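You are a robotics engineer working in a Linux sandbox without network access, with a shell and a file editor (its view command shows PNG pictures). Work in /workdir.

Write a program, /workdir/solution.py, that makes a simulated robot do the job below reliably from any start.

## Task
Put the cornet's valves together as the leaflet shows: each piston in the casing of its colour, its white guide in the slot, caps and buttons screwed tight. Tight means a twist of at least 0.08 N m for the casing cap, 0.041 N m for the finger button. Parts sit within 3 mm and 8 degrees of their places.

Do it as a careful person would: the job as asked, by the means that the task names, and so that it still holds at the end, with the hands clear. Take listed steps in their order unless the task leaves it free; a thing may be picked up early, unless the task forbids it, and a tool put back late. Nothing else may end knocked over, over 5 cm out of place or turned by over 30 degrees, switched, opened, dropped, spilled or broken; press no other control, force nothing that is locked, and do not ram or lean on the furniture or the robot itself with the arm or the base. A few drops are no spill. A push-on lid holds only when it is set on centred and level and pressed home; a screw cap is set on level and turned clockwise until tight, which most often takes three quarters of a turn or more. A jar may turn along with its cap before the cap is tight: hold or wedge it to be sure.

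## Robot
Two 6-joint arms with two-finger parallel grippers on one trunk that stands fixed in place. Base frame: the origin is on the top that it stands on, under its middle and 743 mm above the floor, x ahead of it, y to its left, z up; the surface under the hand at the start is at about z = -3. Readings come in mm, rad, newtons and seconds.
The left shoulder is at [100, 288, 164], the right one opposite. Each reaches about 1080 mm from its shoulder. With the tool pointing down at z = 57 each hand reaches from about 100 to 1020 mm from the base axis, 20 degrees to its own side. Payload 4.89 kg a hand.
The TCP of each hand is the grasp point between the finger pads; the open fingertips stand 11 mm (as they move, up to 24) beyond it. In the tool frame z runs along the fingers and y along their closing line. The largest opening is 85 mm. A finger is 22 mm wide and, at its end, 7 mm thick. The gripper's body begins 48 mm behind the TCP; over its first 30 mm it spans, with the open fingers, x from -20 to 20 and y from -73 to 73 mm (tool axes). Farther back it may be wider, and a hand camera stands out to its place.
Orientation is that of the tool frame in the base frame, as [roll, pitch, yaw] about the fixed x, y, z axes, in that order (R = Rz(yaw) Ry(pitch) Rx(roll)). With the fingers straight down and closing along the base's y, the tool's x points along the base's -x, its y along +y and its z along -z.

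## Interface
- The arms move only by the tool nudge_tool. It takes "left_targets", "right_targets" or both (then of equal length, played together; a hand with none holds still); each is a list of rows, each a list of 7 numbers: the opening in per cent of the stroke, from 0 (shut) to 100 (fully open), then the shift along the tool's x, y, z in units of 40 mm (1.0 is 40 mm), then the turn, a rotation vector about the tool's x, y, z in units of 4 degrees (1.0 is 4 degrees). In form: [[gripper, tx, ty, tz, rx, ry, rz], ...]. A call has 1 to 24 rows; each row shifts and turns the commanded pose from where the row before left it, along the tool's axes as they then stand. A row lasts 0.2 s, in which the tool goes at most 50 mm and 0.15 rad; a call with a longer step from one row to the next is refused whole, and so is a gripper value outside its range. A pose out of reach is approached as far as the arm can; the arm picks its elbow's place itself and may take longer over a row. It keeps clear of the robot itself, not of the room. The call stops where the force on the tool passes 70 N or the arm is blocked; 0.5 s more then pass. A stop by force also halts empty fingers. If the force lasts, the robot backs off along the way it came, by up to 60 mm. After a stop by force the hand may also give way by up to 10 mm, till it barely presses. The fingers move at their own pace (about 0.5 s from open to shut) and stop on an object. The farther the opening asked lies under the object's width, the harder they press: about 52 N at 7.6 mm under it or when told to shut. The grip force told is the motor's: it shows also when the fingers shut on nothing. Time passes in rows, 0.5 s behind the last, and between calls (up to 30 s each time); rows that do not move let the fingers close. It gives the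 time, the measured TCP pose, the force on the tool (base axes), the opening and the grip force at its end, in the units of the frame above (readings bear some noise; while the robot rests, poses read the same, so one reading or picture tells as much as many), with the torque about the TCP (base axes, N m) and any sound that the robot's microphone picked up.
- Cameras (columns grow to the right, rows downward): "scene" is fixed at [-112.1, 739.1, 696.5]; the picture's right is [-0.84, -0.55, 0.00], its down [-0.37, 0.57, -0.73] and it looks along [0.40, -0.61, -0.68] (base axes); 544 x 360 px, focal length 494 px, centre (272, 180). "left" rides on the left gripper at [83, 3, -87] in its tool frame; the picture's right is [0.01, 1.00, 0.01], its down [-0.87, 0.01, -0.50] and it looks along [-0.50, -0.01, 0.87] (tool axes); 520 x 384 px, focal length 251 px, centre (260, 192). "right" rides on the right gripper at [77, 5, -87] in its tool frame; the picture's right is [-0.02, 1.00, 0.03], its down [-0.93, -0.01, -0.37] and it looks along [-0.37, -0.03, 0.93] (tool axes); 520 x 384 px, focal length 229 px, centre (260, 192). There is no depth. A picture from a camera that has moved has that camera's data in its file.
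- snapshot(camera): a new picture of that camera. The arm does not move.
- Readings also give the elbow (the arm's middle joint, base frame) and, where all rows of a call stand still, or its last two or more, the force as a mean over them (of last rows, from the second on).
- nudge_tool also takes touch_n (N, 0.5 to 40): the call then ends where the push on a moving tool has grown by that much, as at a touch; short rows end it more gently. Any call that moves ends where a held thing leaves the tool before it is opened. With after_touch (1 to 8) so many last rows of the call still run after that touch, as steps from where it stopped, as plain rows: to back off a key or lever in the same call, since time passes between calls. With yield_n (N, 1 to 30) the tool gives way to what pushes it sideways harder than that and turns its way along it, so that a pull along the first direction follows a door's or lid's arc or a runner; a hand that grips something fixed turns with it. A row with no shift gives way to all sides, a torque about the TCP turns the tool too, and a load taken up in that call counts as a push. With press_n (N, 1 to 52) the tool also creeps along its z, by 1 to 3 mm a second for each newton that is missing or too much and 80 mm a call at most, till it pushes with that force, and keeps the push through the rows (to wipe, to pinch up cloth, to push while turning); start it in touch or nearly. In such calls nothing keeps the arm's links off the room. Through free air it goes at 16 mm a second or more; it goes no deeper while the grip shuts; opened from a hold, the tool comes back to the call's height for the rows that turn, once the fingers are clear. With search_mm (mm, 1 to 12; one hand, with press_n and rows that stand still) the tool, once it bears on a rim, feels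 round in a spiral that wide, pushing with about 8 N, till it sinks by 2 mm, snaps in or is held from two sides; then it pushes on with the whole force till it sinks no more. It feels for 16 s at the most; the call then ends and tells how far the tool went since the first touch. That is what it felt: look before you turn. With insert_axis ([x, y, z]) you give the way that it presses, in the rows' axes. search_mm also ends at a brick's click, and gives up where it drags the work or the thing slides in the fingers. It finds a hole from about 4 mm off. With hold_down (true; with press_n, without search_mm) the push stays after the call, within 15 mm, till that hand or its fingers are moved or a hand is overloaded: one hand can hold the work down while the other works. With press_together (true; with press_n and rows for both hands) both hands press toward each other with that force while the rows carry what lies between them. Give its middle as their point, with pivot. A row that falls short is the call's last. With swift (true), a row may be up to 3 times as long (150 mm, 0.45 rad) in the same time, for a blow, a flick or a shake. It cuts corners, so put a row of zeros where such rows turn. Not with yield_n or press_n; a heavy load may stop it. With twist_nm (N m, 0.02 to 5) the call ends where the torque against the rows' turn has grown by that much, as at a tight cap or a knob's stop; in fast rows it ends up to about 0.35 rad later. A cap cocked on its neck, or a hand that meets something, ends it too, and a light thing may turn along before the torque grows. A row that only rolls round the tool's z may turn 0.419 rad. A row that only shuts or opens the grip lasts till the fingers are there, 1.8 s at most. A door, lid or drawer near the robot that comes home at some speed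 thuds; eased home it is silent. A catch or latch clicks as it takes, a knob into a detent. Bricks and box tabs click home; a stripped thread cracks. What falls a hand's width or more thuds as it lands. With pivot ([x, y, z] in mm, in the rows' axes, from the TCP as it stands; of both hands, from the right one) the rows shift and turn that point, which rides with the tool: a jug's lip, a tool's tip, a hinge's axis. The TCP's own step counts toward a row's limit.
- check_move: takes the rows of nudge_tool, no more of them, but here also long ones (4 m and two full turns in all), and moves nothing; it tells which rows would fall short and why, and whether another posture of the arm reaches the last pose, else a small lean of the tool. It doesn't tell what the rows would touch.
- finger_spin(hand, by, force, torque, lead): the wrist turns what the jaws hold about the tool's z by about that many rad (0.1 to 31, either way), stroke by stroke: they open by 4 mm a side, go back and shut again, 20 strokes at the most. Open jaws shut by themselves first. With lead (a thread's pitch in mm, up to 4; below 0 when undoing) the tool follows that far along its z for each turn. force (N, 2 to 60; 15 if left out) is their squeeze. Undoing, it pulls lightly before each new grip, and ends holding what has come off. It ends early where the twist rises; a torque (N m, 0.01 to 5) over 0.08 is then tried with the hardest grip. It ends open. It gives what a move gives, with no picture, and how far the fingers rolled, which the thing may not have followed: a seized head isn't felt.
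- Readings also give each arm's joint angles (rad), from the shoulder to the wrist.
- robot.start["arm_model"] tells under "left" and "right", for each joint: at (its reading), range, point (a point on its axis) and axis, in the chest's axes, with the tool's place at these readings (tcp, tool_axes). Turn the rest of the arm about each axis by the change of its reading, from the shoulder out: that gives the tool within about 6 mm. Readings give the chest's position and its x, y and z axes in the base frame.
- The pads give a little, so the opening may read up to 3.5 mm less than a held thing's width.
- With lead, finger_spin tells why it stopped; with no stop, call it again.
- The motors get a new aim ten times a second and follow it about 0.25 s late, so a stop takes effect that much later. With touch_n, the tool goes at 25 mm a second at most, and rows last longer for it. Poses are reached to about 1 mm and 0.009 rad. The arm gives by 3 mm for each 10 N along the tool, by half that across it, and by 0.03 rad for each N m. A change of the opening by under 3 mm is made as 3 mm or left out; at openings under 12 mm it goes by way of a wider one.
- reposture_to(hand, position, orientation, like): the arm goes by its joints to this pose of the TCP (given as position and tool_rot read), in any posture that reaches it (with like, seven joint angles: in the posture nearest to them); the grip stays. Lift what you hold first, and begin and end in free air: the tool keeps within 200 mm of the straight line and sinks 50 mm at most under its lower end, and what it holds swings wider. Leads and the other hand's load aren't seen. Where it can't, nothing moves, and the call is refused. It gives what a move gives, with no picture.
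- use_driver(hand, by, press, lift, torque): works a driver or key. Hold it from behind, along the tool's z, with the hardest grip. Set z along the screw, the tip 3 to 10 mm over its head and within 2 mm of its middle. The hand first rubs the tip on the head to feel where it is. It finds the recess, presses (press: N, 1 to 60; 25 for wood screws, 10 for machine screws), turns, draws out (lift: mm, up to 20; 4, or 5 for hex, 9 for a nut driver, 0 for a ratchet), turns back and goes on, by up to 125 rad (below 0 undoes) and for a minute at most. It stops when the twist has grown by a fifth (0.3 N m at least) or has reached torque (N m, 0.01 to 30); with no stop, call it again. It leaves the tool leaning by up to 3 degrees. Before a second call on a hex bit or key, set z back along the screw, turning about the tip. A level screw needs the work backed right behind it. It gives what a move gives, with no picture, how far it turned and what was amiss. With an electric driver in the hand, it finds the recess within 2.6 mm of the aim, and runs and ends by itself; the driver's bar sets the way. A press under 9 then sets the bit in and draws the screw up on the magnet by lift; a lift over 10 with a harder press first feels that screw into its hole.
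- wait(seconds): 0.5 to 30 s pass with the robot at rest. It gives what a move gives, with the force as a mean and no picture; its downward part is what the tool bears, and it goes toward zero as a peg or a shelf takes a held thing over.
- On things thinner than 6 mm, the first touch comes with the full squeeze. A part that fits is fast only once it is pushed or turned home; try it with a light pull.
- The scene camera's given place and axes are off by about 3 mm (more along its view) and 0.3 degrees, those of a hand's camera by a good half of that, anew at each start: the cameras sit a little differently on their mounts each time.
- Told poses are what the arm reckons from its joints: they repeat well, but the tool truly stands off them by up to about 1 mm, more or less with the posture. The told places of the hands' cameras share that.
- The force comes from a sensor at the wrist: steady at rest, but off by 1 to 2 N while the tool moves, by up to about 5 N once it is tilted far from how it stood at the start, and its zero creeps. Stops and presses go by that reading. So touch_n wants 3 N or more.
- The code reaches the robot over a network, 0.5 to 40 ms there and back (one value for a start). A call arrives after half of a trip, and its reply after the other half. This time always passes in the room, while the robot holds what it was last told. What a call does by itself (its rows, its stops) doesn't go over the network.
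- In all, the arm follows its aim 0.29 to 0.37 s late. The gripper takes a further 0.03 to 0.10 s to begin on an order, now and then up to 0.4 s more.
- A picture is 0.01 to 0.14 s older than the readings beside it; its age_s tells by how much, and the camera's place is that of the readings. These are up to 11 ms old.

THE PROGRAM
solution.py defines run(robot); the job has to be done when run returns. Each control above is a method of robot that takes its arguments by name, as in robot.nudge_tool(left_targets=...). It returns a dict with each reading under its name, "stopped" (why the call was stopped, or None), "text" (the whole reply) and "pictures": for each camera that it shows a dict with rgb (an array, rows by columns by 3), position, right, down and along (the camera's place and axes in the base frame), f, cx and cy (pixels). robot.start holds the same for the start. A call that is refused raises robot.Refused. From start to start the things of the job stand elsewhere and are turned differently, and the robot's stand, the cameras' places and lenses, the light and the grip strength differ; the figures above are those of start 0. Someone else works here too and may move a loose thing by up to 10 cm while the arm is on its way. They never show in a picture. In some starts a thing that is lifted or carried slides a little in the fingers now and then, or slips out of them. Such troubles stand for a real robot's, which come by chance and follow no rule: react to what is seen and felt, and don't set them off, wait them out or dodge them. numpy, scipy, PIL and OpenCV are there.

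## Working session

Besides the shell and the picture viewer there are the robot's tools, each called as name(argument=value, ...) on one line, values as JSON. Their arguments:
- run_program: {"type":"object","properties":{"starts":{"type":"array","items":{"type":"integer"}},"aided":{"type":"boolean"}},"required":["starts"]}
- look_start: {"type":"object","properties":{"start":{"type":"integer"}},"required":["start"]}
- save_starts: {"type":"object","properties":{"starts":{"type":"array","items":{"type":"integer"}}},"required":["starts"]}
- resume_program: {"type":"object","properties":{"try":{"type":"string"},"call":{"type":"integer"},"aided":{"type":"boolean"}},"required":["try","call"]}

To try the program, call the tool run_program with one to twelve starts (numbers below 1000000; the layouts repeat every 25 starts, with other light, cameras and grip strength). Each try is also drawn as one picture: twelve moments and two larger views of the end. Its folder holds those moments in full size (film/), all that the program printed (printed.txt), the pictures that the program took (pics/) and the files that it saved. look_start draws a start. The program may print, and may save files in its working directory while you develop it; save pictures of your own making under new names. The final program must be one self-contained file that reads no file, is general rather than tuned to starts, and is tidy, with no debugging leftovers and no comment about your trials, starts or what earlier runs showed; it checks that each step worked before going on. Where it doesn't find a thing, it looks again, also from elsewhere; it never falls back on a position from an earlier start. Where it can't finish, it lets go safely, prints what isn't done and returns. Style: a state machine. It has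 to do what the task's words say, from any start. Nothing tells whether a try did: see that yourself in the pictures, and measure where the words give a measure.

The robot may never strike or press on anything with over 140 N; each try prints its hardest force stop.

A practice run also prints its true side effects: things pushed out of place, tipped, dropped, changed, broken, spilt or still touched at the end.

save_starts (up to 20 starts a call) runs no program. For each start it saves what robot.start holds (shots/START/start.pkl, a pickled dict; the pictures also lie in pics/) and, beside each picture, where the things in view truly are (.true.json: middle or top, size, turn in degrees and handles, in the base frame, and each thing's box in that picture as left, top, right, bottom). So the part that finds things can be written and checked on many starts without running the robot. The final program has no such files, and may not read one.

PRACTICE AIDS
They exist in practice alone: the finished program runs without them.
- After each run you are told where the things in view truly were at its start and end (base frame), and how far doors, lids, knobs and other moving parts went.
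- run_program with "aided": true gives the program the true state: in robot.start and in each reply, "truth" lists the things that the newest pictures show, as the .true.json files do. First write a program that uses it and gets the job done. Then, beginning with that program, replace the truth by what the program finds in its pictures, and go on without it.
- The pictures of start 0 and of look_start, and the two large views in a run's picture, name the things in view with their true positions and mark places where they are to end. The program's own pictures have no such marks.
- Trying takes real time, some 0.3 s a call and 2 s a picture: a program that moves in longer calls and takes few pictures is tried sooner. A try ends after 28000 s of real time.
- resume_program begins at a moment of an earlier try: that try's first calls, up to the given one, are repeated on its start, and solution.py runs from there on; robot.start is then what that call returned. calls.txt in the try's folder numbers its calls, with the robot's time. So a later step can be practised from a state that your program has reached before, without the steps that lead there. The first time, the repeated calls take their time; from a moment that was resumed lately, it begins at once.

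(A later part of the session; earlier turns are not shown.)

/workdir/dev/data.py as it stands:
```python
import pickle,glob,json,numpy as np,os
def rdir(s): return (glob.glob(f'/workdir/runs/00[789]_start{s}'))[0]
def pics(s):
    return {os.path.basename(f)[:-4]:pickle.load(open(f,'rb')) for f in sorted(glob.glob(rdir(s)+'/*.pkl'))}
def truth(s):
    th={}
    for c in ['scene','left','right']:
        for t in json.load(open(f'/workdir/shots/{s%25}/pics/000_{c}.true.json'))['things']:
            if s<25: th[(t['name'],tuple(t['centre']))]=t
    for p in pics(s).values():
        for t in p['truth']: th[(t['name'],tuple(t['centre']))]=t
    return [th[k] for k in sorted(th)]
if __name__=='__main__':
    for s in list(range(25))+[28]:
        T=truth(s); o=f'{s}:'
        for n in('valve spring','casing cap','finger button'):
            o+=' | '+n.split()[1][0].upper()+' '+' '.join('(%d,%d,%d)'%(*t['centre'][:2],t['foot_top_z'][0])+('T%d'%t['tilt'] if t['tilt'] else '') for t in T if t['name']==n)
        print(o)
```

View /workdir/dev/m.png

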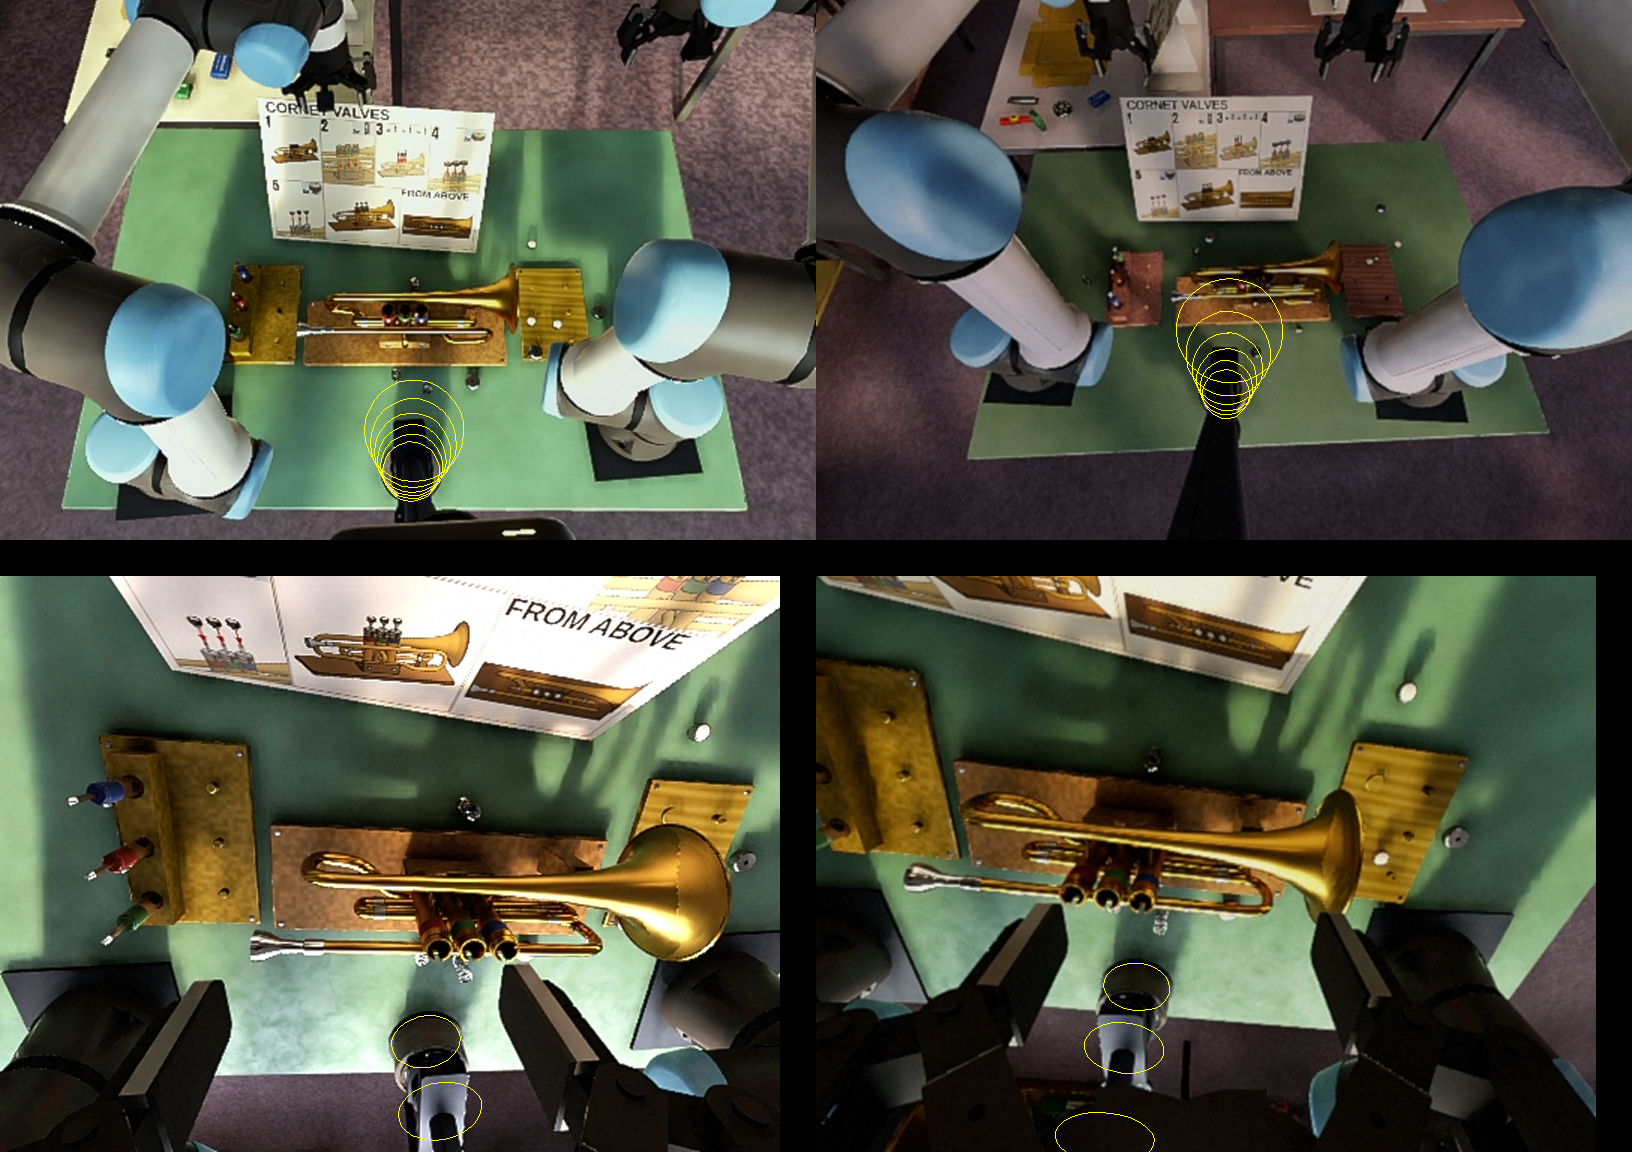

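```bash
mkdir -p /workdir/dev/src && cd /workdir && cat > dev/src/a_geometry.py <<'EOF'
"""Puts the three valves of a cornet together: springs, pistons, caps, finger buttons.

Lengths are in mm and in the base frame. Measures of the cornet and its parts are nominal; they are
multiplied by the size factor that is measured on the cornet. The state machine is at the end.
"""
import itertools
import math
from dataclasses import dataclass, field, replace

import cv2
import numpy as np
from scipy import ndimage
from scipy.optimize import least_squares
from scipy.spatial.transform import Rotation

# ---------------------------------------------------------------------------------------- geometry

EX, EY, UP = np.eye(3)
POINTING_DOWN = np.diag([-1.0, 1.0, -1.0])


def norm(v):
    return np.sqrt(np.einsum("...i,...i", v, v))


def dot(a, b):
    return np.einsum("...i,...i", a, b)


def unit(v):
    v = np.asarray(v, float)
    return v / np.maximum(norm(v), 1e-9)[..., None]


def wrap(degrees):
    return (degrees + 180.0) % 360.0 - 180.0


def turn(axis, degrees):
    """Rotation matrix, or matrices, about an axis."""
    vector = np.radians(degrees)[..., None] * np.asarray(axis, float)
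    return Rotation.from_rotvec(vector.reshape(-1, 3)).as_matrix().reshape(*vector.shape, 3)


def heading(degrees):
    angle = np.radians(degrees)
    return np.stack([np.cos(angle), np.sin(angle), 0 * angle], -1)


def bearing(v):
    return np.degrees(np.arctan2(v[..., 1], v[..., 0]))


def angle_between(a, b):
    return np.degrees(np.arccos(np.clip(dot(unit(a), unit(b)), -1, 1)))


def across(axis):
    """Two unit vectors at right angles to an axis and to each other."""
    first = unit(np.cross(axis, [0.31, 0.52, 0.43]))
    return first, np.cross(axis, first)


def tool_axes(yaw, pitch=0.0, roll=0.0):
    """The tool pointing down, its camera looking toward yaw; pitch tips the fingers that way."""
    return turn(UP, yaw) @ turn(-EY, pitch) @ turn(EX, roll) @ POINTING_DOWN


@dataclass(frozen=True)
class Pose:
    """A rigid placement, or an array of them."""
    p: np.ndarray
    R: np.ndarray

    def __getitem__(self, index):
        return Pose(self.p[index], self.R[index])

    def __len__(self):
        return len(self.p)

    @staticmethod
    def stack(poses):
        return Pose(np.concatenate([q.p.reshape(-1, 3) for q in poses]),
                    np.concatenate([q.R.reshape(-1, 3, 3) for q in poses]))

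    @staticmethod
    def putting(local, target, axes):
        """The pose with these axes that puts a point of its own frame on the target."""
        p = target - np.einsum("...ij,...j", axes, np.asarray(local, float))
        return Pose(p, np.broadcast_to(axes, (*p.shape, 3)).copy())

    def shifted(self, by):
        return Pose.putting(np.zeros(3), self.p + by, self.R)

    def backed(self, distance):
        return self.shifted(-distance * self.R[..., 2])

    def out(self, points):
        """Points of this frame in the base frame."""
        points = np.asarray(points, float)
        return points @ np.swapaxes(self.R, -1, -2) + (self.p[..., None, :] if points.ndim > 1 else self.p)

    def into(self, points):
        return (points - self.p) @ self.R


def line_between(a, b, step=20.0, step_degrees=6.0):
    """Poses along the straight way from a to b, without a."""
    spin = Rotation.from_matrix(a.R.T @ b.R).as_rotvec()
    count = max(1, math.ceil(norm(b.p - a.p) / step), math.ceil(math.degrees(norm(spin)) / step_degrees))
    share = np.arange(1, count + 1)[:, None] / count
    return Pose(a.p + share * (b.p - a.p), a.R @ Rotation.from_rotvec(share * spin).as_matrix())


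class Box:
    def __init__(self, frame, low, high):
        low, high = np.asarray(low, float), np.asarray(high, float)
        self.frame = Pose(frame.out((low + high) / 2), frame.R)
        self.half = (high - low) / 2
        self.hull = frame.out(list(itertools.product(*zip(low, high))))

    def distance(self, points):
        over = np.abs(self.frame.into(points)) - self.half
        return norm(np.maximum(over, 0)) + np.minimum(over.max(-1), 0)


class Cone:
    """A cylinder or cone with flat ends."""

    def __init__(self, start, end, radius, end_radius=None):
        self.start, end = np.asarray(start, float), np.asarray(end, float)
        self.axis, self.length = unit(end - self.start), norm(end - self.start)
        self.radius = radius
        end_radius = radius if end_radius is None else end_radius
        self.slope = (end_radius - radius) / self.length
        ring = heading(np.arange(0, 360, 22.5))[:, :2] @ np.array(across(self.axis))
        self.hull = np.r_[self.start + radius * ring, end + end_radius * ring]

    def distance(self, points):
        offset = points - self.start
        along = offset @ self.axis
        radial = np.sqrt(np.maximum(dot(offset, offset) - along ** 2, 0))
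        side = (radial - self.radius - self.slope * np.clip(along, 0, self.length)) / math.hypot(1, self.slope)
        ends = np.maximum(-along, along - self.length)
        return np.hypot(np.maximum(side, 0), np.maximum(ends, 0)) + np.minimum(np.maximum(side, ends), 0)


def distance_to(solids, points, far=90.0):
    """Distance of each point from the nearest solid, exact up to far."""
    flat = points.reshape(-1, 3)
    x, y, z = np.ascontiguousarray(flat.T)
    nearest = np.full(len(flat), far)
    for solid in solids:
        low, high = solid.hull.min(0) - far, solid.hull.max(0) + far
        near = np.flatnonzero((z < high[2]) & (z > low[2]) & (x > low[0]) & (x < high[0]) & (y > low[1]) & (y < high[1]))
        if len(near):
            nearest[near] = np.minimum(nearest[near], solid.distance(flat[near]))
    return nearest.reshape(points.shape[:-1])


def distance_to_segment(points, start, end):
    way = end - start
    share = np.clip(dot(points - start, way) / dot(way, way), 0, 1)
    return norm(points - start - share[..., None] * way)


def maximise(score, mean, spread, rounds=8, samples=200):
    """Cross-entropy search; score takes rows of parameters. Gives the best row and its score."""
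    rng = np.random.default_rng(0)
    mean, root = np.array(mean, float), np.diag(np.array(spread, float))
    best, best_score = mean, -np.inf
    for _ in range(rounds):
        rows = mean + rng.standard_normal((samples, len(mean))) @ root.T
        rows[0], rows[1] = mean, best
        scores = score(rows)
        order = np.argsort(-scores)[:max(8, samples // 10)]
        best, best_score = rows[order[0]], scores[order[0]]
        offsets = rows[order] - (mean + rows[order].mean(0)) / 2
        mean = rows[order].mean(0)
        root = np.linalg.cholesky(0.9 * offsets.T @ offsets / len(order) + 0.1 * root @ root.T + 1e-12 * np.eye(len(mean)))
    return best, float(best_score)
EOF
cat > dev/src/b_robot_model.py <<'EOF'


# ------------------------------------------------------------------------------------- robot model

SIDES = {"left": 1, "right": -1}
UPPER_ARM, FOREARM, WRIST_ASIDE, WRIST_LINK, TOOL_LENGTH = 425.0, 392.0, 134.0, 100.0, 242.0
JOINT_LOW = np.array([-2.9, -1.6, 0.3, -1.1, 0.35, -3.0])
JOINT_HIGH = np.array([2.9, 1.9, 2.82, 4.7, 2.8, 3.0])
JOINT_STEP = math.radians(0.1)
FULL_OPENING = 85.0
PAD_HALF_WIDTH = 11.0


def arm_base(side):
    return np.array([60.0, 420.0 * side, 164.0])


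def joint_angles(side, tool):
    """Inverse kinematics with the elbow up; NaN where a pose is out of reach."""
    z, x = tool.R[..., 2], tool.R[..., 0]
    wrist = tool.p - TOOL_LENGTH * z - arm_base(side)
    with np.errstate(invalid="ignore"):
        swing = bearing(wrist) + side * np.degrees(np.arcsin(WRIST_ASIDE / norm(wrist[..., :2])))
        ahead = heading(swing)
        inward = -side * np.cross(UP, ahead)
        link = unit(side * np.cross(inward, z))
        reach = wrist - WRIST_LINK * link
        a, c = dot(reach, ahead), reach[..., 2]
        elbow = np.arccos((a * a + c * c - UPPER_ARM ** 2 - FOREARM ** 2) / (2 * UPPER_ARM * FOREARM))
    shoulder = np.arctan2(a, c) - np.arctan2(FOREARM * np.sin(elbow), UPPER_ARM + FOREARM * np.cos(elbow))
    bend = shoulder + elbow - np.arctan2(-link[..., 2], dot(link, ahead))
    roll = -side * np.arctan2(dot(np.cross(-link, x), z), dot(-link, x))
    return np.stack([-side * np.radians(swing), shoulder, elbow, bend, np.arccos(np.clip(dot(z, inward), -1, 1)), roll], -1)


def arm_shape(side, joints):
    """Forward kinematics: the tool's pose, and the links as (start, end, radius) from the base out."""
    swing, shoulder, elbow, bend, tip, roll = np.moveaxis(joints[..., None], -2, 0)
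    ahead = heading(np.degrees(-side * swing[..., 0]))
    inward = -side * np.cross(UP, ahead)
    base = arm_base(side) + 0 * ahead
    knee = base + UPPER_ARM * (np.sin(shoulder) * ahead + np.cos(shoulder) * UP)
    cuff = knee + FOREARM * (np.sin(shoulder + elbow) * ahead + np.cos(shoulder + elbow) * UP)
    link = np.cos(shoulder + elbow - bend) * ahead - np.sin(shoulder + elbow - bend) * UP
    wrist = cuff + WRIST_ASIDE * inward + WRIST_LINK * link
    z = np.cos(tip) * inward + np.sin(tip) * side * np.cross(link, inward)
    x = -np.cos(roll) * link + side * np.sin(roll) * np.cross(z, link)
    links = [(base - 170 * UP, base + 20 * UP, 62), (base + 38 * inward, base + 158 * inward, 60),
             (base + 138 * inward, knee + 138 * inward, 50), (knee + 27 * inward, knee + 147 * inward, 55),
             (knee + 7 * inward, cuff + 7 * inward, 40), (cuff - 13 * inward, cuff + 127 * inward, 40),
             (wrist - 120 * link, wrist, 40), (wrist - 20 * z, wrist + 120 * z, 40)]
    return Pose(wrist + TOOL_LENGTH * z, np.stack([x, np.cross(z, x), z], -1)), links


def fingertip(opening):
    """How far the fingertips stand beyond the TCP."""
    return math.sqrt(57.15 ** 2 - (opening / 2 - 5.1) ** 2) - 32.2


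def beads(start, end, radius, count):
    """Spheres (x, y, z, radius) along a line."""
    share = np.linspace(0, 1, count)[:, None]
    centres = np.asarray(start, float)[..., None, :] * (1 - share) + np.asarray(end, float)[..., None, :] * share
    return np.concatenate([centres, np.full((*centres.shape[:-1], 1), float(radius))], -1)


def finger_pieces(opening):
    """The convex pieces of both fingers, each as spheres in the tool frame; the pads come first."""
    y, tip = opening / 2, fingertip(opening)
    pad = [beads((-11, y + back, tip - up), (11, y + back, tip - up), 0, 3 if up else 5)
           for back in (0, 7.3) for up in (0, 8, 18, 36)]
    pad_back = [beads((x, y + 9, tip - 11), (x, y + 10, tip - 40), 4.5, 4) for x in (-5, 5)]
    knuckle = [beads((x, y + 10, tip - 43), (x, y + 25, tip - 48), 7, 2) for x in (-8, 8)]
    outer = [beads((x, y + 25, tip - 48), (x, 52 + y / 3, -66 - y / 3), 8, 4) for x in (-7, 7)]
    inner = [beads((x, y + 8, tip - 44), (x, 13, -80), 7, 3) for x in (-13, 13)]
    return [np.concatenate(piece) * [1, sign, 1, 1] for piece in (pad, pad_back, knuckle, outer, inner) for sign in (1, -1)]


HAND_BODY = np.concatenate([
    beads((0, -24, -70), (0, 24, -70), 22, 3), beads((0, 0, -108), (0, 0, -135), 41, 2),
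    beads((-41, -5, -98), (-41, 5, -110), 19, 2), beads((45, 0, -104), (55, 0, -102), 16, 2),
    beads((80, -10, -101), (80, 14, -101), 26, 2)])


def hand_spheres(opening):
    return np.concatenate([*finger_pieces(opening), HAND_BODY])
EOF
cat > dev/t.py <<'EOF'
exec(open('dev/src/a_geometry.py').read()+open('dev/src/b_robot_model.py').read())
import pickle
d=pickle.load(open('shots/0/start.pkl','rb'))
for h,s in SIDES.items():
    T=Pose(np.array(d[h+'_position']),Rotation.from_euler('xyz',d[h+'_tool_rot']).as_matrix())
    print(joint_angles(s,T).round(3),d[h+'_joint angles'])
    rng=np.random.default_rng(0); T=Pose(rng.uniform([200,-100,50],[500,100,300],(50,3)),tool_axes(rng.uniform(-180,180,50),rng.uniform(-60,60,50)))
    T2,_=arm_shape(s,joint_angles(s,T)); print(np.nanmax(abs(T2.p-T.p)),np.nanmax(abs(T2.R-T.R)))
print(len(hand_spheres(30)))
EOF
python dev/t.py
cat > dev/e10.py <<'EOF'

import pickle
def run(robot):
    d=robot.start; h='right'; s=-1
    def pose(h): return Pose(np.array(d[h+'_position']),Rotation.from_euler('xyz',d[h+'_tool_rot']).as_matrix())
    def rows(a,P,g):
        out=[]
        for i in range(len(P)):
            b=P[i]; out.append([g/.85,*map(float,a.into(b.p)/40),*map(float,np.degrees(Rotation.from_matrix(a.R.T@b.R).as_rotvec())/4)]); a=b
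        return out
    d=robot.nudge_tool(left_targets=rows(pose('left'),line_between(pose('left'),Pose(np.array([520,420,420.]),tool_axes(0)),40,8),40))
    d=robot.nudge_tool(right_targets=rows(pose(h),line_between(pose(h),Pose(np.array([450,-200,300.]),tool_axes(30)),40,8),40))
    T0=pose(h); q0=joint_angles(s,T0); rng=np.random.default_rng(1); res=[]
    def gaps(q):
        T,L=arm_shape(s,q); S=hand_spheres(40); pts=np.concatenate([T.out(S[:,:3])]+[beads(*l,5)[...,:3] for l in L[5:]],-2); r=np.r_[S[:,3],[40]*15]
        return np.stack([(distance_to_segment(pts,a[...,None,:],b[...,None,:])-r-c).min(-1) for a,b,c in L[:3]],-1)
    while len(res)<300:
        T=Pose(rng.uniform([0,-560,10],[400,-50,330]),tool_axes(rng.uniform(-180,180),rng.choice([0,0,rng.uniform(-40,60)])))
        q=joint_angles(s,T)
        if not((q>JOINT_LOW)&(q<JOINT_HIGH)).all(): continue
        Q=q0+(q-q0)*np.linspace(0,1,13)[1:,None]; g=gaps(Q).min(-1)
        if not(-10<g[-1]<60) or g[:-1].min()<g[-1]: continue
        o=robot.check_move(right_targets=rows(T0,arm_shape(s,Q)[0],40)); res.append((q,o['text']))
    pickle.dump(res,open('cm.pkl','wb'))
EOF
cat dev/src/[ab]_*.py dev/e10.py > solution.py
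```

```text
[-0.293 -0.907  2.02   1.115  1.572 -0.292] [-0.291, -0.904, 0.0, 2.019, 1.115, 1.571, -0.291]
2.4158453015843406e-13 5.551115123125783e-16
[0.587 0.235 1.189 1.424 1.569 0.587] [0.586, 0.236, 0.0, 1.189, 1.424, 1.569, 0.588]
2.5579538487363607e-13 6.661338147750939e-16
119
```

run_program(starts=[1], aided=true)

```text
start 1: the program ran to its end; ended at 15 s after 302 calls; force stops 0; side effects: none; picture: runs/021_start1/film.png
truly, at the start (base frame, mm): valve spring middle [171.0, 16.0, 13.0], turned -179.0 degrees; red piston middle [319.0, 298.0, 57.0], turned -59.0 degrees; valve spring middle [347.0, -32.0, 13.0], turned -81.0 degrees; green piston middle [260.0, 303.0, 57.0], turned -144.0 degrees; valve spring middle [141.0, -39.0, 13.0], turned -102.0 degrees; blue piston middle [379.0, 293.0, 57.0], turned -74.0 degrees; casing cap middle [195.0, -252.0, 7.0], turned -129.0 degrees; finger button middle [255.0, -251.0, 10.0], turned 33.0 degrees; casing cap middle [269.0, -392.0, -1.0], turned 178.0 degrees; finger button middle [245.0, -301.0, 10.0], turned -29.0 degrees; casing cap middle [150.0, -127.0, -1.0], turned 86.0 degrees; finger button middle [421.0, -281.0, 2.0], turned 77.0 degrees; leaflet middle [542.0, 27.0, 127.0], turned -99.0 degrees
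truly, at the end (base frame, mm): valve spring middle [171.0, 16.0, 13.0], turned -179.0 degrees; red piston middle [319.0, 298.0, 57.0], turned -59.0 degrees; valve spring middle [347.0, -32.0, 13.0], turned -81.0 degrees; green piston middle [260.0, 303.0, 57.0], turned -144.0 degrees; valve spring middle [141.0, -39.0, 13.0], turned -102.0 degrees; blue piston middle [379.0, 293.0, 57.0], turned -74.0 degrees; casing cap middle [195.0, -252.0, 7.0], turned -129.0 degrees; finger button middle [255.0, -251.0, 10.0], turned 33.0 degrees; casing cap middle [269.0, -392.0, -1.0], turned 178.0 degrees; finger button middle [245.0, -301.0, 10.0], turned -29.0 degrees; casing cap middle [150.0, -127.0, -1.0], turned 86.0 degrees; finger button middle [421.0, -281.0, 2.0], turned 77.0 degrees; leaflet middle [542.0, 27.0, 127.0], turned -99.0 degrees
```

```bash
cd /workdir && cat > dev/t.py <<'EOF'
exec(open('dev/src/a_geometry.py').read()+open('dev/src/b_robot_model.py').read())
import pickle,collections,re
res=pickle.load(open('runs/021_start1/cm.pkl','rb')); s=-1
print(collections.Counter(re.sub(r'[-0-9.]+','#',t)[:330] for q,t in res).most_common(4))
rows=[]
for q,t in res:
    T,L=arm_shape(s,q); F=np.concatenate(finger_pieces(40)); groups=[F,HAND_BODY[:5],HAND_BODY[5:7],HAND_BODY[7:]]
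    G=[(T.out(S[:,:3]),S[:,3]) for S in groups]+[(np.concatenate([beads(*l,5)[:,:3] for l in L[5:]]),40)]
    g=np.array([[(distance_to_segment(p,a,b)-r-c).min() for a,b,c in L[:3]] for p,r in G]); i=np.unravel_index(g.argmin(),g.shape)
    rows.append((i,round(g.min()),t.startswith('every')))
for k in sorted(set(r[0] for r in rows)):
    print(['finger','body','box','cam','wrist'][k[0]],['col','housing','upper'][k[1]],'bad',sorted(r[1] for r in rows if r[0]==k and not r[2])[-6:],'ok',sorted(r[1] for r in rows if r[0]==k and r[2])[:6])
EOF
python dev/t.py
```

```text
[('every row is in reach', 167), ("right hand would fall short: row # (row #: the arm would meet the robot's body; short by # mm and # rad; no clear posture reaches the last pose from here; it does with the tool turned by [#, #, #] rad about the base axes)", 77), ("right hand would fall short: row #, # (row #: the arm would meet the robot's body; short by # mm and # rad; no clear posture reaches the last pose from here; it does with the tool turned by [#, #, #] rad about the base axes)", 26), ("right hand would fall short: row # (row #: the arm would meet the robot's body; short by # mm and # rad; no clear posture reaches the last pose from here)", 11)]
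finger col bad [-3, 3, 9, 12, 14, 19] ok [17, 21, 23, 27, 31, 37]
finger housing bad [44, 45, 48, 49, 54, 60] ok [18, 23, 24, 24, 24, 24]
finger upper bad [7] ok [33, 47, 58]
box housing bad [3, 7, 11, 21, 21, 21] ok [26, 31, 34, 54, 54]
cam housing bad [2, 7, 8, 14, 26, 55] ok [10, 14, 26, 29, 31, 32]
wrist col bad [22, 25, 27, 32, 34] ok [38, 40, 41, 47, 48]
wrist housing bad [] ok [51]
wrist upper bad [27, 27, 28, 28, 31, 32] ok [30, 30, 33, 34, 37, 38]
```

```bash
cd /workdir && cat > dev/t.py <<'EOF'
exec(open('dev/src/a_geometry.py').read()+open('dev/src/b_robot_model.py').read())
import pickle,collections,re
res=pickle.load(open('runs/021_start1/cm.pkl','rb')); s=-1
res=[(q,t) for q,t in res if t.startswith('every') or '12 (' in t]; print(len(res))
Q=np.array([q for q,t in res]); ok=np.array([t.startswith('every') for q,t in res]); T,L=arm_shape(s,Q)
for g in (40,85):
  F=np.concatenate(finger_pieces(g)); groups=[F,HAND_BODY[:5],HAND_BODY[5:7],HAND_BODY[7:]]
  G=[(T.out(S[:,:3]),S[:,3]) for S in groups]+[(np.concatenate([beads(*l,5)[...,:3] for l in L[5:]],-2),40)]
  D=np.array([[(distance_to_segment(p,a[:,None],b[:,None])-r-c).min(-1) for a,b,c in L[:3]] for p,r in G]).reshape(15,-1)
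  m,sc=maximise(lambda M:(((D[None]-M[:,:,None]).min(1)>0)==ok).mean(1),[22]*15,[8]*15,20,500); print(g,sc,m.reshape(5,3).round())
  pred=(D-m[:,None]).min(0)
  for i in np.flatnonzero((pred>0)!=ok)[:8]: print('  ',ok[i],pred[i].round(),T.p[i].round(),T.R[i][:,2].round(2),Q[i].round(2),res[i][1][28:130])
EOF
python dev/t.py
```

```text
300
40 0.9333333333333333 [[16. 24. 27.]
 [15. 22. 25.]
 [21. 24.  8.]
 [24.  9. 14.]
 [36. 21. 26.]]
   False 24.0 [ 215. -392.  262.] [ 0.03 -0.09 -1.  ] [-0.71 -1.12  2.31  1.27  1.62  0.52]  row 12 (row 12: the arm would meet the robot's body; short by 12.0 mm and 0.087 rad; no clear posture
   False 17.0 [ 216. -451.  259.] [ 0.  0. -1.] [-1.19 -1.1   2.29  1.2   1.57  0.2 ]  row 11, 12 (row 11: the arm would meet the robot's body; short by 23.0 mm and 0.192 rad; no clear pos
   False 20.0 [ 258. -418.  238.] [ 0.03  0.13 -0.99] [-0.92 -0.94  2.33  1.29  1.47  0.86]  row 12 (row 12: the arm would meet the robot's body; short by 7.0 mm and 0.07 rad; no clear posture r
   False 3.0 [ 155. -474.   34.] [-0.5   0.53 -0.68] [-1.19 -0.13  2.63  1.73  1.85  2.87]  row 12 (row 12: the arm would meet the robot's body; short by 7.0 mm and 0.07 rad; no clear posture r
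   False 15.0 [ 243. -431.  188.] [ 0.  0. -1.] [-0.88 -1.03  2.48  1.45  1.57 -2.57]  row 11, 12 (row 11: the arm would meet the robot's body; short by 16.0 mm and 0.07 rad; no clear post
   True -6.0 [ 132. -506.  243.] [-0.13  0.47 -0.87] [-1.72 -0.78  2.26  1.01  1.78  2.76] 
   False 21.0 [ 200. -366.  283.] [ 0.  0. -1.] [-0.73 -1.12  2.23  1.1   1.57 -0.54]  row 12 (row 12: the arm would meet the robot's body; short by 19.0 mm and 0.052 rad; another posture 
   False 36.0 [ 235. -390.  266.] [ 0.  0. -1.] [-0.68 -1.    2.27  1.27  1.57 -2.34]  row 12 (row 12: the arm would meet the robot's body; short by 4.0 mm and 0.017 rad; another posture o
85 0.92 [[ 3. 12. 24.]
 [19. 36. 34.]
 [19. 24. 25.]
 [30.  8. 22.]
 [36. 25. 27.]]
   False 36.0 [ 215. -392.  262.] [ 0.03 -0.09 -1.  ] [-0.71 -1.12  2.31  1.27  1.62  0.52]  row 12 (row 12: the arm would meet the robot's body; short by 12.0 mm and 0.087 rad; no clear posture
   False 35.0 [ 216. -451.  259.] [ 0.  0. -1.] [-1.19 -1.1   2.29  1.2   1.57  0.2 ]  row 11, 12 (row 11: the arm would meet the robot's body; short by 23.0 mm and 0.192 rad; no clear pos
   False 23.0 [ 258. -418.  238.] [ 0.03  0.13 -0.99] [-0.92 -0.94  2.33  1.29  1.47  0.86]  row 12 (row 12: the arm would meet the robot's body; short by 7.0 mm and 0.07 rad; no clear posture r
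   False 25.0 [ 155. -474.   34.] [-0.5   0.53 -0.68] [-1.19 -0.13  2.63  1.73  1.85  2.87]  row 12 (row 12: the arm would meet the robot's body; short by 7.0 mm and 0.07 rad; no clear posture r
   False 17.0 [ 243. -431.  188.] [ 0.  0. -1.] [-0.88 -1.03  2.48  1.45  1.57 -2.57]  row 11, 12 (row 11: the arm would meet the robot's body; short by 16.0 mm and 0.07 rad; no clear post
   False 4.0 [ 211. -432.  243.] [ 0.  0. -1.] [-1.17 -1.17  2.33  1.17  1.57  0.56]  row 10, 11, 12 (row 10: the arm would meet the robot's body; short by 25.0 mm and 0.192 rad; no clear
   False 41.0 [ 200. -366.  283.] [ 0.  0. -1.] [-0.73 -1.12  2.23  1.1   1.57 -0.54]  row 12 (row 12: the arm would meet the robot's body; short by 19.0 mm and 0.052 rad; another posture 
   False 45.0 [ 235. -390.  266.] [ 0.  0. -1.] [-0.68 -1.    2.27  1.27  1.57 -2.34]  row 12 (row 12: the arm would meet the robot's body; short by 4.0 mm and 0.017 rad; another posture o
```

```bash
cd /workdir
cat > dev/src/c_bench.py <<'EOF'


# ------------------------------------------------------------------------------ things on the bench

@dataclass(frozen=True)
class Kind:
    name: str
    sections: tuple         # (from, to, radius) along the axis, from the foot
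    held_by: int            # the section that the fingers take for fitting
    bite: float             # how far the fingertips then reach below the part's top

    @property
    def height(self):
        return self.sections[-1][1]

    @property
    def widest(self):
        return max(self.sections, key=lambda section: section[2])


SPRING = Kind("spring", ((0, 36, 7.4),), 0, 11)
PISTON = Kind("piston", ((0, 64, 8.3), (64, 94, 2.3)), 1, 21)
CAP = Kind("cap", ((0, 10, 12.6),), 0, 7.5)
BUTTON = Kind("button", ((0, 6, 4.5), (6, 14.5, 8.5)), 1, 8.5)
SMALL_KINDS = (SPRING, CAP, BUTTON)
COLOURS = ("red", "green", "blue")

VALVE_PITCH, RIM_HEIGHT, BORE, NECK = 27.0, 135.0, 9.1, 10.7
RACK_PITCH, RACK_FLOOR = 55.0, 12.0
CORNET_BOARD = ((-60, -180, 0), (60, 180, 11.5))
RACK_BOARD = ((-93, -92, 0), (93, 37, 7.7))
TRAY_BOARD = ((-95, -65, 0), (95, 65, 8))
CORNET_BLOCKS = (((-29, -45, 11), (29, 45, 37)), ((20, -128, 11), (48, -112, 85)))
RACK_BLOCK = ((-80, -16, 7), (80, 16, 35))
CORNET_TUBES = (
    ((-24, 178, 97, 13), (-24, 165, 97, 12), (-24, 150, 97, 7), (-24, -122, 97, 6), (-24, -141, 87, 6),
     (-24, -147, 67, 6), (-24, -140, 47, 6), (-24, -122, 38, 6), (-24, -85, 38, 6), (0, -55, 40, 6), (0, -38, 42, 6)),
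    ((0, -38, 62, 6), (0, -108, 62, 6), (0, -116, 71, 6), (0, -108, 80, 6), (0, -38, 80, 6)),
    ((0, 38, 62, 6), (0, 78, 62, 6), (0, 86, 71, 6), (0, 78, 80, 6), (0, 38, 80, 6)),
    ((-10, 0, 60, 6), (-32, 0, 60, 6), (-40, 0, 68, 6), (-32, 0, 77, 6), (-10, 0, 77, 6)),
    ((0, 38, 42, 6), (0, 58, 41, 6), (35, 88, 40, 6), (35, 112, 40, 6), (35, 130, 47, 6), (35, 137, 67, 6.5),
     (35, 130, 86, 6.5), (35, 112, 93, 6.5), (35, 0, 93, 8.5), (35, -70, 93, 11.5), (35, -110, 93, 15.5),
     (35, -140, 93, 22), (35, -161, 93, 31), (35, -174, 93, 42), (35, -184, 93, 59)))
LEAFLET_HALF, LEAFLET_SLOPE = (210.0, 148.5), 62.0


@dataclass(frozen=True, eq=False)
class Part:
    kind: Kind
    size: float
    centre: np.ndarray
    axis: np.ndarray = field(default_factory=UP.copy)   # from the foot to the top
    colour: str = None
    guide: np.ndarray = None                            # the way that a piston's guide points

    def at(self, height):
        """The point of the axis at a nominal height over the foot."""
        return self.centre + (height - self.kind.height / 2) * self.size * self.axis

    @property
    def top(self):
        return self.at(self.kind.height)

    @property
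    def tilt(self):
        return float(angle_between(self.axis, UP))

    def solids(self):
        return [Cone(self.at(low), self.at(high), radius * self.size) for low, high, radius in self.kind.sections]

    def spheres(self):
        return np.pad(np.concatenate([solid.hull[::2] for solid in self.solids()]), ((0, 0), (0, 1)))

    def seen_from(self, pose):
        guide = None if self.guide is None else self.guide @ pose.R
        return replace(self, centre=pose.into(self.centre), axis=self.axis @ pose.R, guide=guide)

    def carried_by(self, pose):
        guide = None if self.guide is None else pose.R @ self.guide
        return replace(self, centre=pose.out(self.centre), axis=pose.R @ self.axis, guide=guide)


@dataclass(frozen=True)
class Fixture:
    """Something screwed to the table: its origin on the table, its turn and its size factor."""
    origin: np.ndarray
    yaw: float
    size: float = 1.0

    @property
    def frame(self):
        return Pose(self.origin, turn(UP, self.yaw))

    def at(self, points):
        return self.frame.out(np.asarray(points, float) * self.size)

    def box(self, corners):
        return Box(self.frame, *(np.array(corners, float) * self.size))

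    def cone(self, start, end):
        return Cone(self.at(start[:3]), self.at(end[:3]), start[3] * self.size, end[3] * self.size)


class Bench:
    """What is known of the table and of everything that stands on it."""

    def __init__(self):
        self.level = -5.0
        self.leaflet = None     # pose of the printed face: x to the left, y up the sheet, z out of its back
        self.cornet = self.rack = self.tray = None
        self.pins = []
        self.parts = []

    @property
    def size(self):
        return self.cornet.size

    def boards(self):
        boards = ((self.cornet, CORNET_BOARD), (self.rack, RACK_BOARD), (self.tray, TRAY_BOARD))
        return [fixture.box(corners) for fixture, corners in boards if fixture]

    def uprights(self):
        """The fixed things that stand up from the table and the boards."""
        solids = [Cone((0, 0, -10), (0, 0, 100), 54), Cone((0, 0, 100), (0, 0, 1200), 36)]
        if self.leaflet is not None:
            width, height = LEAFLET_HALF
            floor = Pose(self.leaflet.p * [1, 1, 0] + self.level * UP, turn(UP, bearing(self.leaflet.R[:, 1])))
            solids += [Box(self.leaflet, (-width - 3, -height - 3, -2), (width + 3, height + 3, 10)),
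                       Box(floor, (0, -width, 0), (130, width, 150))]
        if self.cornet:
            solids += [self.cornet.box(block) for block in CORNET_BLOCKS]
            solids += [self.cornet.cone(a, b) for tube in CORNET_TUBES for a, b in zip(tube, tube[1:])]
            for y in (-VALVE_PITCH, 0, VALVE_PITCH):
                solids += [self.cornet.cone((0, y, 37, 12), (0, y, RIM_HEIGHT - 7, 11.7)),
                           self.cornet.cone((0, y, RIM_HEIGHT - 7, NECK), (0, y, RIM_HEIGHT, NECK))]
        if self.rack:
            solids.append(self.rack.box(RACK_BLOCK))
            solids += [self.rack.cone((x, -60, 7, 4.5), (x, -60, 21, 4.5)) for x in (-RACK_PITCH, 0, RACK_PITCH)]
        return solids + self.pins

    def solids(self, without=None):
        table = Box(Pose(self.level * UP, np.eye(3)), (-900, -1500, -400), (1500, 1500, 0))
        loose = [solid for part in self.parts if part is not without for solid in part.solids()]
        return [table] + self.boards() + self.uprights() + loose

    def floor(self, points):
        """Height of the table or the board under each point."""
        heights = np.full(points.shape[:-1], self.level)
        for board in self.boards():
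            on_it = (np.abs(board.frame.into(points))[..., :2] < board.half[:2]).all(-1)
            heights = np.where(on_it, self.level + 2 * board.half[2], heights)
        return heights
EOF
cat > dev/src/d_views.py <<'EOF'


# ---------------------------------------------------------------------------------------- pictures

class View:
    """A picture of a hand camera. Its mount error is shared by all pictures of that camera."""

    def __init__(self, picture, tool, opening, mount_error, arms):
        self.rgb = np.ascontiguousarray(picture["rgb"], np.uint8)
        self.told = Pose(np.array(picture["position"], float), np.array([picture[key] for key in ("right", "down", "along")]).T)
        self.focal, self.middle = picture["f"], np.array([picture["cx"], picture["cy"]]) - 0.5
        self.tool, self.opening, self.mount_error, self.arms = tool, opening, mount_error, arms
        logs = np.log(self.rgb.astype(np.float32) + 12)
        self.shade = logs.mean(-1)
        self.tint = logs @ np.array([[0.707, 0.408], [-0.707, 0.408], [0, -0.816]], np.float32)

    @property
    def camera(self):
        error = self.mount_error
        return Pose(self.told.p + self.tool.R @ error[:3], self.told.R @ Rotation.from_rotvec(error[3:]).as_matrix())

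    def project(self, points):
        local = self.camera.into(points)
        return local[..., :2] / np.maximum(local[..., 2:], 1e-3) * self.focal + self.middle

    def sample(self, image, points):
        """The image's values where these points appear; 0 outside it."""
        return read_pixels(image, self.project(points))

    def covered(self, hulls, grow):
        """The pixels that convex things cover."""
        mask, camera = np.zeros(self.rgb.shape[:2], np.uint8), self.camera
        for hull in hulls:
            local = camera.into(hull)
            front, back = local[local[:, 2] > 8], local[local[:, 2] <= 8, None]
            if len(front):
                cut = front + (back - front) * (front[:, 2:] - 8) / (front[:, 2:] - back[..., 2:])
                local = np.r_[front, cut.reshape(-1, 3)]
                outline = cv2.convexHull(np.rint(local[:, :2] / local[:, 2:] * self.focal + self.middle).astype(np.int32))
                cv2.fillConvexPoly(mask, outline, 1)
        return cv2.dilate(mask, disc(grow)) > 0

    def clear_of(self, solids=(), grow=2):
        """1 where neither the robot nor one of the solids is in the picture."""
        corners = np.array(list(itertools.product((-0.8, 0.8), repeat=3)))
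        hand = [self.tool.out((piece[:, None, :3] + piece[:, None, 3:] * corners).reshape(-1, 3))
                for piece in finger_pieces(self.opening) + [HAND_BODY[:3]]]
        robot = self.covered(hand + [link.hull for link in self.arms], 5)
        return (~robot & ~self.covered([solid.hull for solid in solids], grow)).astype(np.float32)


def read_pixels(image, pixels):
    flat = np.clip(pixels.reshape(-1, 2), -9, 9999).astype(np.float32)
    rows = np.pad(flat, ((0, -len(flat) % 1024), (0, 0))).reshape(-1, 1024, 2)
    values = cv2.remap(image, rows, None, cv2.INTER_LINEAR)
    return values.reshape(-1, *image.shape[2:])[:len(flat)].reshape(pixels.shape[:-1] + image.shape[2:])


def disc(radius):
    span = np.arange(-int(radius), int(radius) + 1)
    return (np.hypot(span, span[:, None]) <= radius + 0.3).astype(np.uint8)


def blur(image, sigma):
    return cv2.GaussianBlur(np.asarray(image, np.float32), (0, 0), sigma)


def grid(xs, ys, z=0.0):
    x, y = np.meshgrid(xs, ys, indexing="ij")
    return np.stack([x, y, np.full(x.shape, float(z))], -1)


def border(low, high, step):
    """Points round a rectangle, and the outward direction at each."""
    points, outward = [], []
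    for axis, sign in itertools.product((0, 1), (-1, 1)):
        for along in np.arange(low[1 - axis] + step / 2, high[1 - axis], step):
            point = np.zeros(3)
            point[axis], point[1 - axis] = (high if sign > 0 else low)[axis], along
            points.append(point)
            outward.append(sign * np.eye(3)[axis])
    return np.array(points), np.array(outward)
EOF
cat > dev/src/e_fixtures.py <<'EOF'


# ------------------------------------------------------------------------ finding the fixed things

def find_leaflet(views, level):
    """The pose of the leaflet's face: a sheet that is paper inside its outline and not outside."""
    half = np.array(LEAFLET_HALF)
    edge, outward = border(-half, half, 40)
    inside = grid(np.linspace(-170, 170, 6), np.linspace(-110, 110, 4)).reshape(-1, 3)
    maps = []
    for view in views:
        pale = (norm(blur(view.tint, 1)) < 0.2) & (view.shade > np.median(view.shade[:200]) - 0.3)
        clear = view.clear_of()
        maps.append(np.dstack([blur(pale, 1.5) * clear, clear]))

    def face(rows):
        up = heading(rows[:, 2]) * math.cos(math.radians(LEAFLET_SLOPE)) + UP * math.sin(math.radians(LEAFLET_SLOPE))
        left = heading(rows[:, 2] + 90)
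        return Pose(np.c_[rows[:, :2], level + 2 + half[1] * up[:, 2]], np.stack([left, up, np.cross(left, up)], -1))

    def score(rows, band):
        points = face(rows).out(np.r_[edge - band * outward, edge + band * outward, inside])
        seen = sum(view.sample(paper, points) for view, paper in zip(views, maps))
        paper = (seen[..., 0] + 0.15) / (seen[..., 1] + 0.5)
        within, beyond, middle = np.split(paper, [len(edge), 2 * len(edge)], 1)
        return within.mean(1) - beyond.mean(1) + 0.3 * middle.mean(1)

    rows = np.array(list(itertools.product(range(300, 700, 30), range(-300, 301, 40), range(-40, 41, 10))), float)
    best = rows[np.argmax(score(rows, 25))]
    for band in (14, 5):
        best, quality = maximise(lambda rows: score(rows, band), best, np.array([1, 1, 0.3]) * band)
    return face(best[None])[0] if quality > 0.35 else None


def match_print(views, leaflet):
    """Spots of the leaflet's print matched between views: spot numbers, view numbers and pixels."""
    sheet = leaflet.out(grid(np.arange(-205, 205), np.arange(-143, 143)))
    flats, usable = [], []
    for view in views:
        flat = view.sample(view.shade, sheet)
        flats.append(blur(flat, 1.2) - blur(flat, 5))
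        facing = dot(unit(sheet - view.camera.p), leaflet.R[:, 2]) > 0.3
        clear = (view.sample(view.clear_of(), sheet) > 0.99) & facing
        usable.append(cv2.erode(clear.astype(np.uint8), np.ones((39, 39)), borderValue=0) > 0)
    count = np.sum(usable, 0)
    mean = (np.sum(np.multiply(flats, usable), 0) / np.maximum(count, 1)).astype(np.float32)
    spots = cv2.goodFeaturesToTrack(mean, 150, 0.03, 12, mask=(count > 2).astype(np.uint8), blockSize=9)
    matches = []
    for spot, (column, row) in enumerate([] if spots is None else spots[:, 0].astype(int)):
        seen_in = [i for i in range(len(views)) if usable[i][row, column]]
        nearest = min(seen_in, key=lambda i: norm(views[i].camera.p - sheet[row, column]))
        patch = flats[nearest][row - 10:row + 11, column - 10:column + 11]
        found = []
        for i in seen_in:
            likeness = cv2.matchTemplate(flats[i][row - 19:row + 20, column - 19:column + 20], patch, cv2.TM_CCOEFF_NORMED)
            a, b = np.unravel_index(likeness.argmax(), likeness.shape)
            if likeness[a, b] > 0.85 and 0 < a < 18 and 0 < b < 18:
                shift = np.array([a, b]) - 9 + peak_offset(likeness[a - 1:a + 2, b - 1:b + 2])
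                found.append((spot, i, views[i].project(sheet[row, column] + leaflet.R[:, :2] @ shift)))
        matches += found if len(found) > 2 else []
    return matches


def peak_offset(c):
    """Where the top of a 3 x 3 patch lies, from its middle."""
    mixed = (c[2, 2] + c[0, 0] - c[2, 0] - c[0, 2]) / 4
    curve = [[c[2, 1] + c[0, 1] - 2 * c[1, 1], mixed], [mixed, c[1, 2] + c[1, 0] - 2 * c[1, 1]]]
    return np.clip(-np.linalg.pinv(curve) @ [c[2, 1] - c[0, 1], c[1, 2] - c[1, 0]] / 2, -1, 1)


def calibrate_camera(views, leaflet):
    """Finds the mount error of the views' camera from the leaflet's print. Gives the refined leaflet, or None."""
    mount_error, scale = views[0].mount_error, np.array([2, 2, 2, 0.004, 0.004, 0.004])
    for _ in range(3):
        matches = match_print(views, leaflet)
        if len(matches) < 40:
            return None
        spots, seen_in, pixels = (np.array(column) for column in zip(*matches))
        spots = np.unique(spots, return_inverse=True)[1]
        sights = unit(np.c_[(pixels - views[0].middle) / views[0].focal, np.ones(len(pixels))])

        def triangulate(error):
            mount_error[:] = error * scale
            cameras = Pose.stack([view.camera for view in views])[seen_in]
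            rays = np.einsum("nij,nj->ni", cameras.R, sights)
            aside = np.eye(3) - rays[:, :, None] * rays[:, None]
            normal, right = np.zeros((spots.max() + 1, 3, 3)), np.zeros((spots.max() + 1, 3, 1))
            np.add.at(normal, spots, aside)
            np.add.at(right, spots, aside @ cameras.p[..., None])
            points = np.linalg.solve(normal, right)[..., 0]
            ways = unit(points[spots] - cameras.p)
            return points, np.r_[np.einsum("nij,nj->ni", aside, ways).ravel() * views[0].focal, 0.1 * error]

        fit = least_squares(lambda error: triangulate(error)[1], mount_error / scale, loss="soft_l1", f_scale=0.2)
        local = leaflet.into(triangulate(fit.x)[0])
        plane = least_squares(lambda c: local[:, 2] - c[0] - local[:, :2] @ c[1:], np.zeros(3), loss="cauchy").x
        leaflet = Pose(leaflet.out(plane[0] * UP), leaflet.R @ Rotation.from_rotvec([plane[2], -plane[1], 0]).as_matrix())
    return leaflet
EOF
cat > dev/lab.py <<'EOF'
import sys,glob,pickle,time,os
sys.path.insert(0,'/workdir/dev')
import data
for f in sorted(glob.glob('/workdir/dev/src/*.py')): exec(compile(open(f).read(),f,'exec'))
np.set_printoptions(suppress=True,linewidth=200,precision=2)
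def old_views(s):
    err={h:np.zeros(6) for h in 'lr'}; out={}
    for n,p in data.pics(s).items():
        if n=='sc': continue
        side=1 if n[0]=='l' else -1; T=Pose(p['tcp'],p['R']); O=Pose(np.array([520,-290.*side,400]),tool_axes(0))
        arms=[Cone(a-r*unit(b-a),b+r*unit(b-a),r+8) for sd,t in((side,T),(-side,O)) for a,b,r in arm_shape(sd,joint_angles(sd,t))[1][:3]]
        out[n]=View(p,T,p['gap'],err[n[0]],arms)
    return out
def tile(ims,cols,name='/workdir/dev/m.png'):
    H=max(i.shape[0] for i in ims);W=max(i.shape[1] for i in ims)
    out=np.zeros((-(-len(ims)//cols)*H,cols*W,3),np.uint8)
    for k,i in enumerate(ims): out[k//cols*H:k//cols*H+i.shape[0],k%cols*W:k%cols*W+i.shape[1]]=i if i.ndim==3 else i[...,None]
    cv2.imwrite(name,out)
def pmap(f,xs):
    import multiprocessing as mp
    cv2.setNumThreads(1)
    with mp.Pool(2) as P: return P.map(f,xs,1)
EOF
cat > dev/t.py <<'EOF'
exec(open('dev/lab.py').read())
def one(s):
    V=old_views(s); t0=time.time(); L=find_leaflet(list(V.values()),-5); t=[t for t in data.truth(s) if t['name']=='leaflet'][0]
    if L is None: print(s,'none'); return
    L0=L; o=''
    for h in 'lr':
        vs=[v for n,v in V.items() if n[0]==h]; r=calibrate_camera(vs,L); L=L if r is None else r; o+=str(vs[0].mount_error[:3].round(1)) if r is not None else 'NONE'
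    c=np.array(t['centre'])-27*heading(t['yaw']+90.)
    print(s,t['size'],(L0.p-c).round(),(L.p-c).round(),round(float(wrap(bearing(L.R[:,1])-t['yaw']-90)),1),o,round(time.time()-t0,1))
    return s,(L,{h:V[h+'0'].mount_error for h in 'lr'})
r=pmap(one,list(range(25))+[28]); pickle.dump({s:((v[0].p,v[0].R),v[1]) for s,v in filter(None,r)},open('dev/cal.pkl','wb'))
V=old_views(1); tile([(v.rgb[:,:,::-1]*0.7+(1-v.clear_of())[...,None]*[70,0,0]+(v.rgb[:,:,::-1]<40)*v.rgb[:,:,::-1]*2).astype(np.uint8) for v in (V['l5'],V['r2'])],2)
EOF
OMP_NUM_THREADS=1 python dev/t.py
```

```text
1 [420.0, 193.0, 265.0] [ 2. -1.  1.] [ 3. -1.  1.] 1.1 [ 1.8 -1.6  4. ][ 1.   2.2 -3.4] 1.3
2 [420.0, 193.0, 265.0] [ 1. -1. -4.] [ 3. -1. -5.] -0.2 [-0.2 -1.1 12.7][-0.2  0.6  0.9] 1.2
5 [420.0, 193.0, 265.0] [-1. -3.  4.] [ 5. -2.  1.] 0.5 [ 0.4  0.5 16. ][-0.7  1.3  0. ] 1.2
6 [420.0, 193.0, 265.0] [-110. -261.    5.] [-110. -261.    5.] -23.7 NONENONE 0.6
8 [420.0, 193.0, 265.0] [-1. -1.  5.] [20. -3. -7.] -0.3 [1.7 1.7 1.9][ 1.4  0.5 32. ] 1.4
10 [420.0, 193.0, 265.0] [ 3. -2.  4.] [ 5. -2.  3.] 0.4 [1.6 2.  1.8]NONE 1.0
12 [420.0, 193.0, 265.0] [-2. -0.  2.] [ 4.  1. -1.] 0.2 [ 3.4  1.1 -0.7][1.3 1.3 0.7] 1.3
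15 [420.0, 193.0, 265.0] [-1. -2.  5.] [ 6. -1.  1.] 0.2 [ 0.8 -0.4  3. ][3.2 2.4 1.3] 1.2
17 [420.0, 193.0, 265.0] [-1. -1. -4.] [ 1. -0. -5.] 0.4 [ 4.  -1.5  0.5]NONE 0.9
19 [420.0, 193.0, 265.0] [-2.  1.  3.] [ 7. -0. -2.] 0.5 [ 0.5  0.2 -2.7][ 2.7 -4.1  9.3] 1.4
22 [420.0, 193.0, 265.0] [-1. -1. -3.] [ 4. -2. -5.] 0.5 [ 1.3 -0.5  0.6][2.3 1.7 2.9] 1.3
24 [420.0, 193.0, 265.0] [ -98. -321.    2.] [ -98. -321.    2.] -12.9 NONENONE 0.6
0 [420.0, 193.0, 265.0] [-3. -1. -2.] [-0. -1. -3.] 0.7 [ 1.7 -0.4  1.4][-0.3 -0.5 -1.7] 1.3
3 [420.0, 193.0, 265.0] [-1. -1. -1.] [ 3. -1. -3.] 0.6 [ 1.9 -0.5  0.8][ 1.  -0.7  2.5] 1.2
4 [420.0, 193.0, 265.0] [ 1.  3. -3.] [ 13.   3. -10.] 1.2 [ 3.4  1.1 -0.5][ 0.8 -1.2 27.9] 1.3
7 [420.0, 193.0, 265.0] [-3.  0.  0.] [ 20.  -1. -13.] -0.1 [3.2 2.3 0.4][ 2.8 -1.2 35.5] 1.3
9 [420.0, 193.0, 265.0] [-3. 94.  2.] [-3. 94.  2.] 0.5 [ 0.7 -0.2 -9.3]NONE 1.0
11 [420.0, 193.0, 265.0] [ -44. -308.   -3.] [ -44. -308.   -3.] -38.4 NONENONE 0.6
13 [420.0, 193.0, 265.0] [-1. -5.  3.] [ 4. -5.  1.] 0.9 [ 3.1  0.7 -1.4]NONE 1.0
14 [420.0, 193.0, 265.0] [-90. 297.   3.] [-90. 297.   3.] -40.7 NONENONE 0.6
16 [420.0, 193.0, 265.0] [ 0. -1. -4.] [ 3. -1. -5.] -0.3 [ 0.1  0.6 -0.4][ 0.6  1.1 -0.5] 1.2
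18 [420.0, 193.0, 265.0] [  3. 223.   4.] [  3. 223.   4.] -27.0 NONENONE 0.6
20 [420.0, 193.0, 265.0] [-75. 263.   5.] [-75. 263.   5.] -20.5 NONENONE 0.6
21 [420.0, 193.0, 265.0] [-1. -2.  2.] [11. -1. -4.] 0.7 [ 0.7  0.5 12.7]NONE 1.1
23 [420.0, 193.0, 265.0] [-2. -2.  4.] [13. -5. -4.] 0.1 [ 0.7  0.7 22.9]NONE 1.0
28 [420.0, 193.0, 265.0] [   2. -245.   -1.] [  -1. -245.    1.] 3.4 NONE[-1.4 -0.3  0.4] 0.9
```

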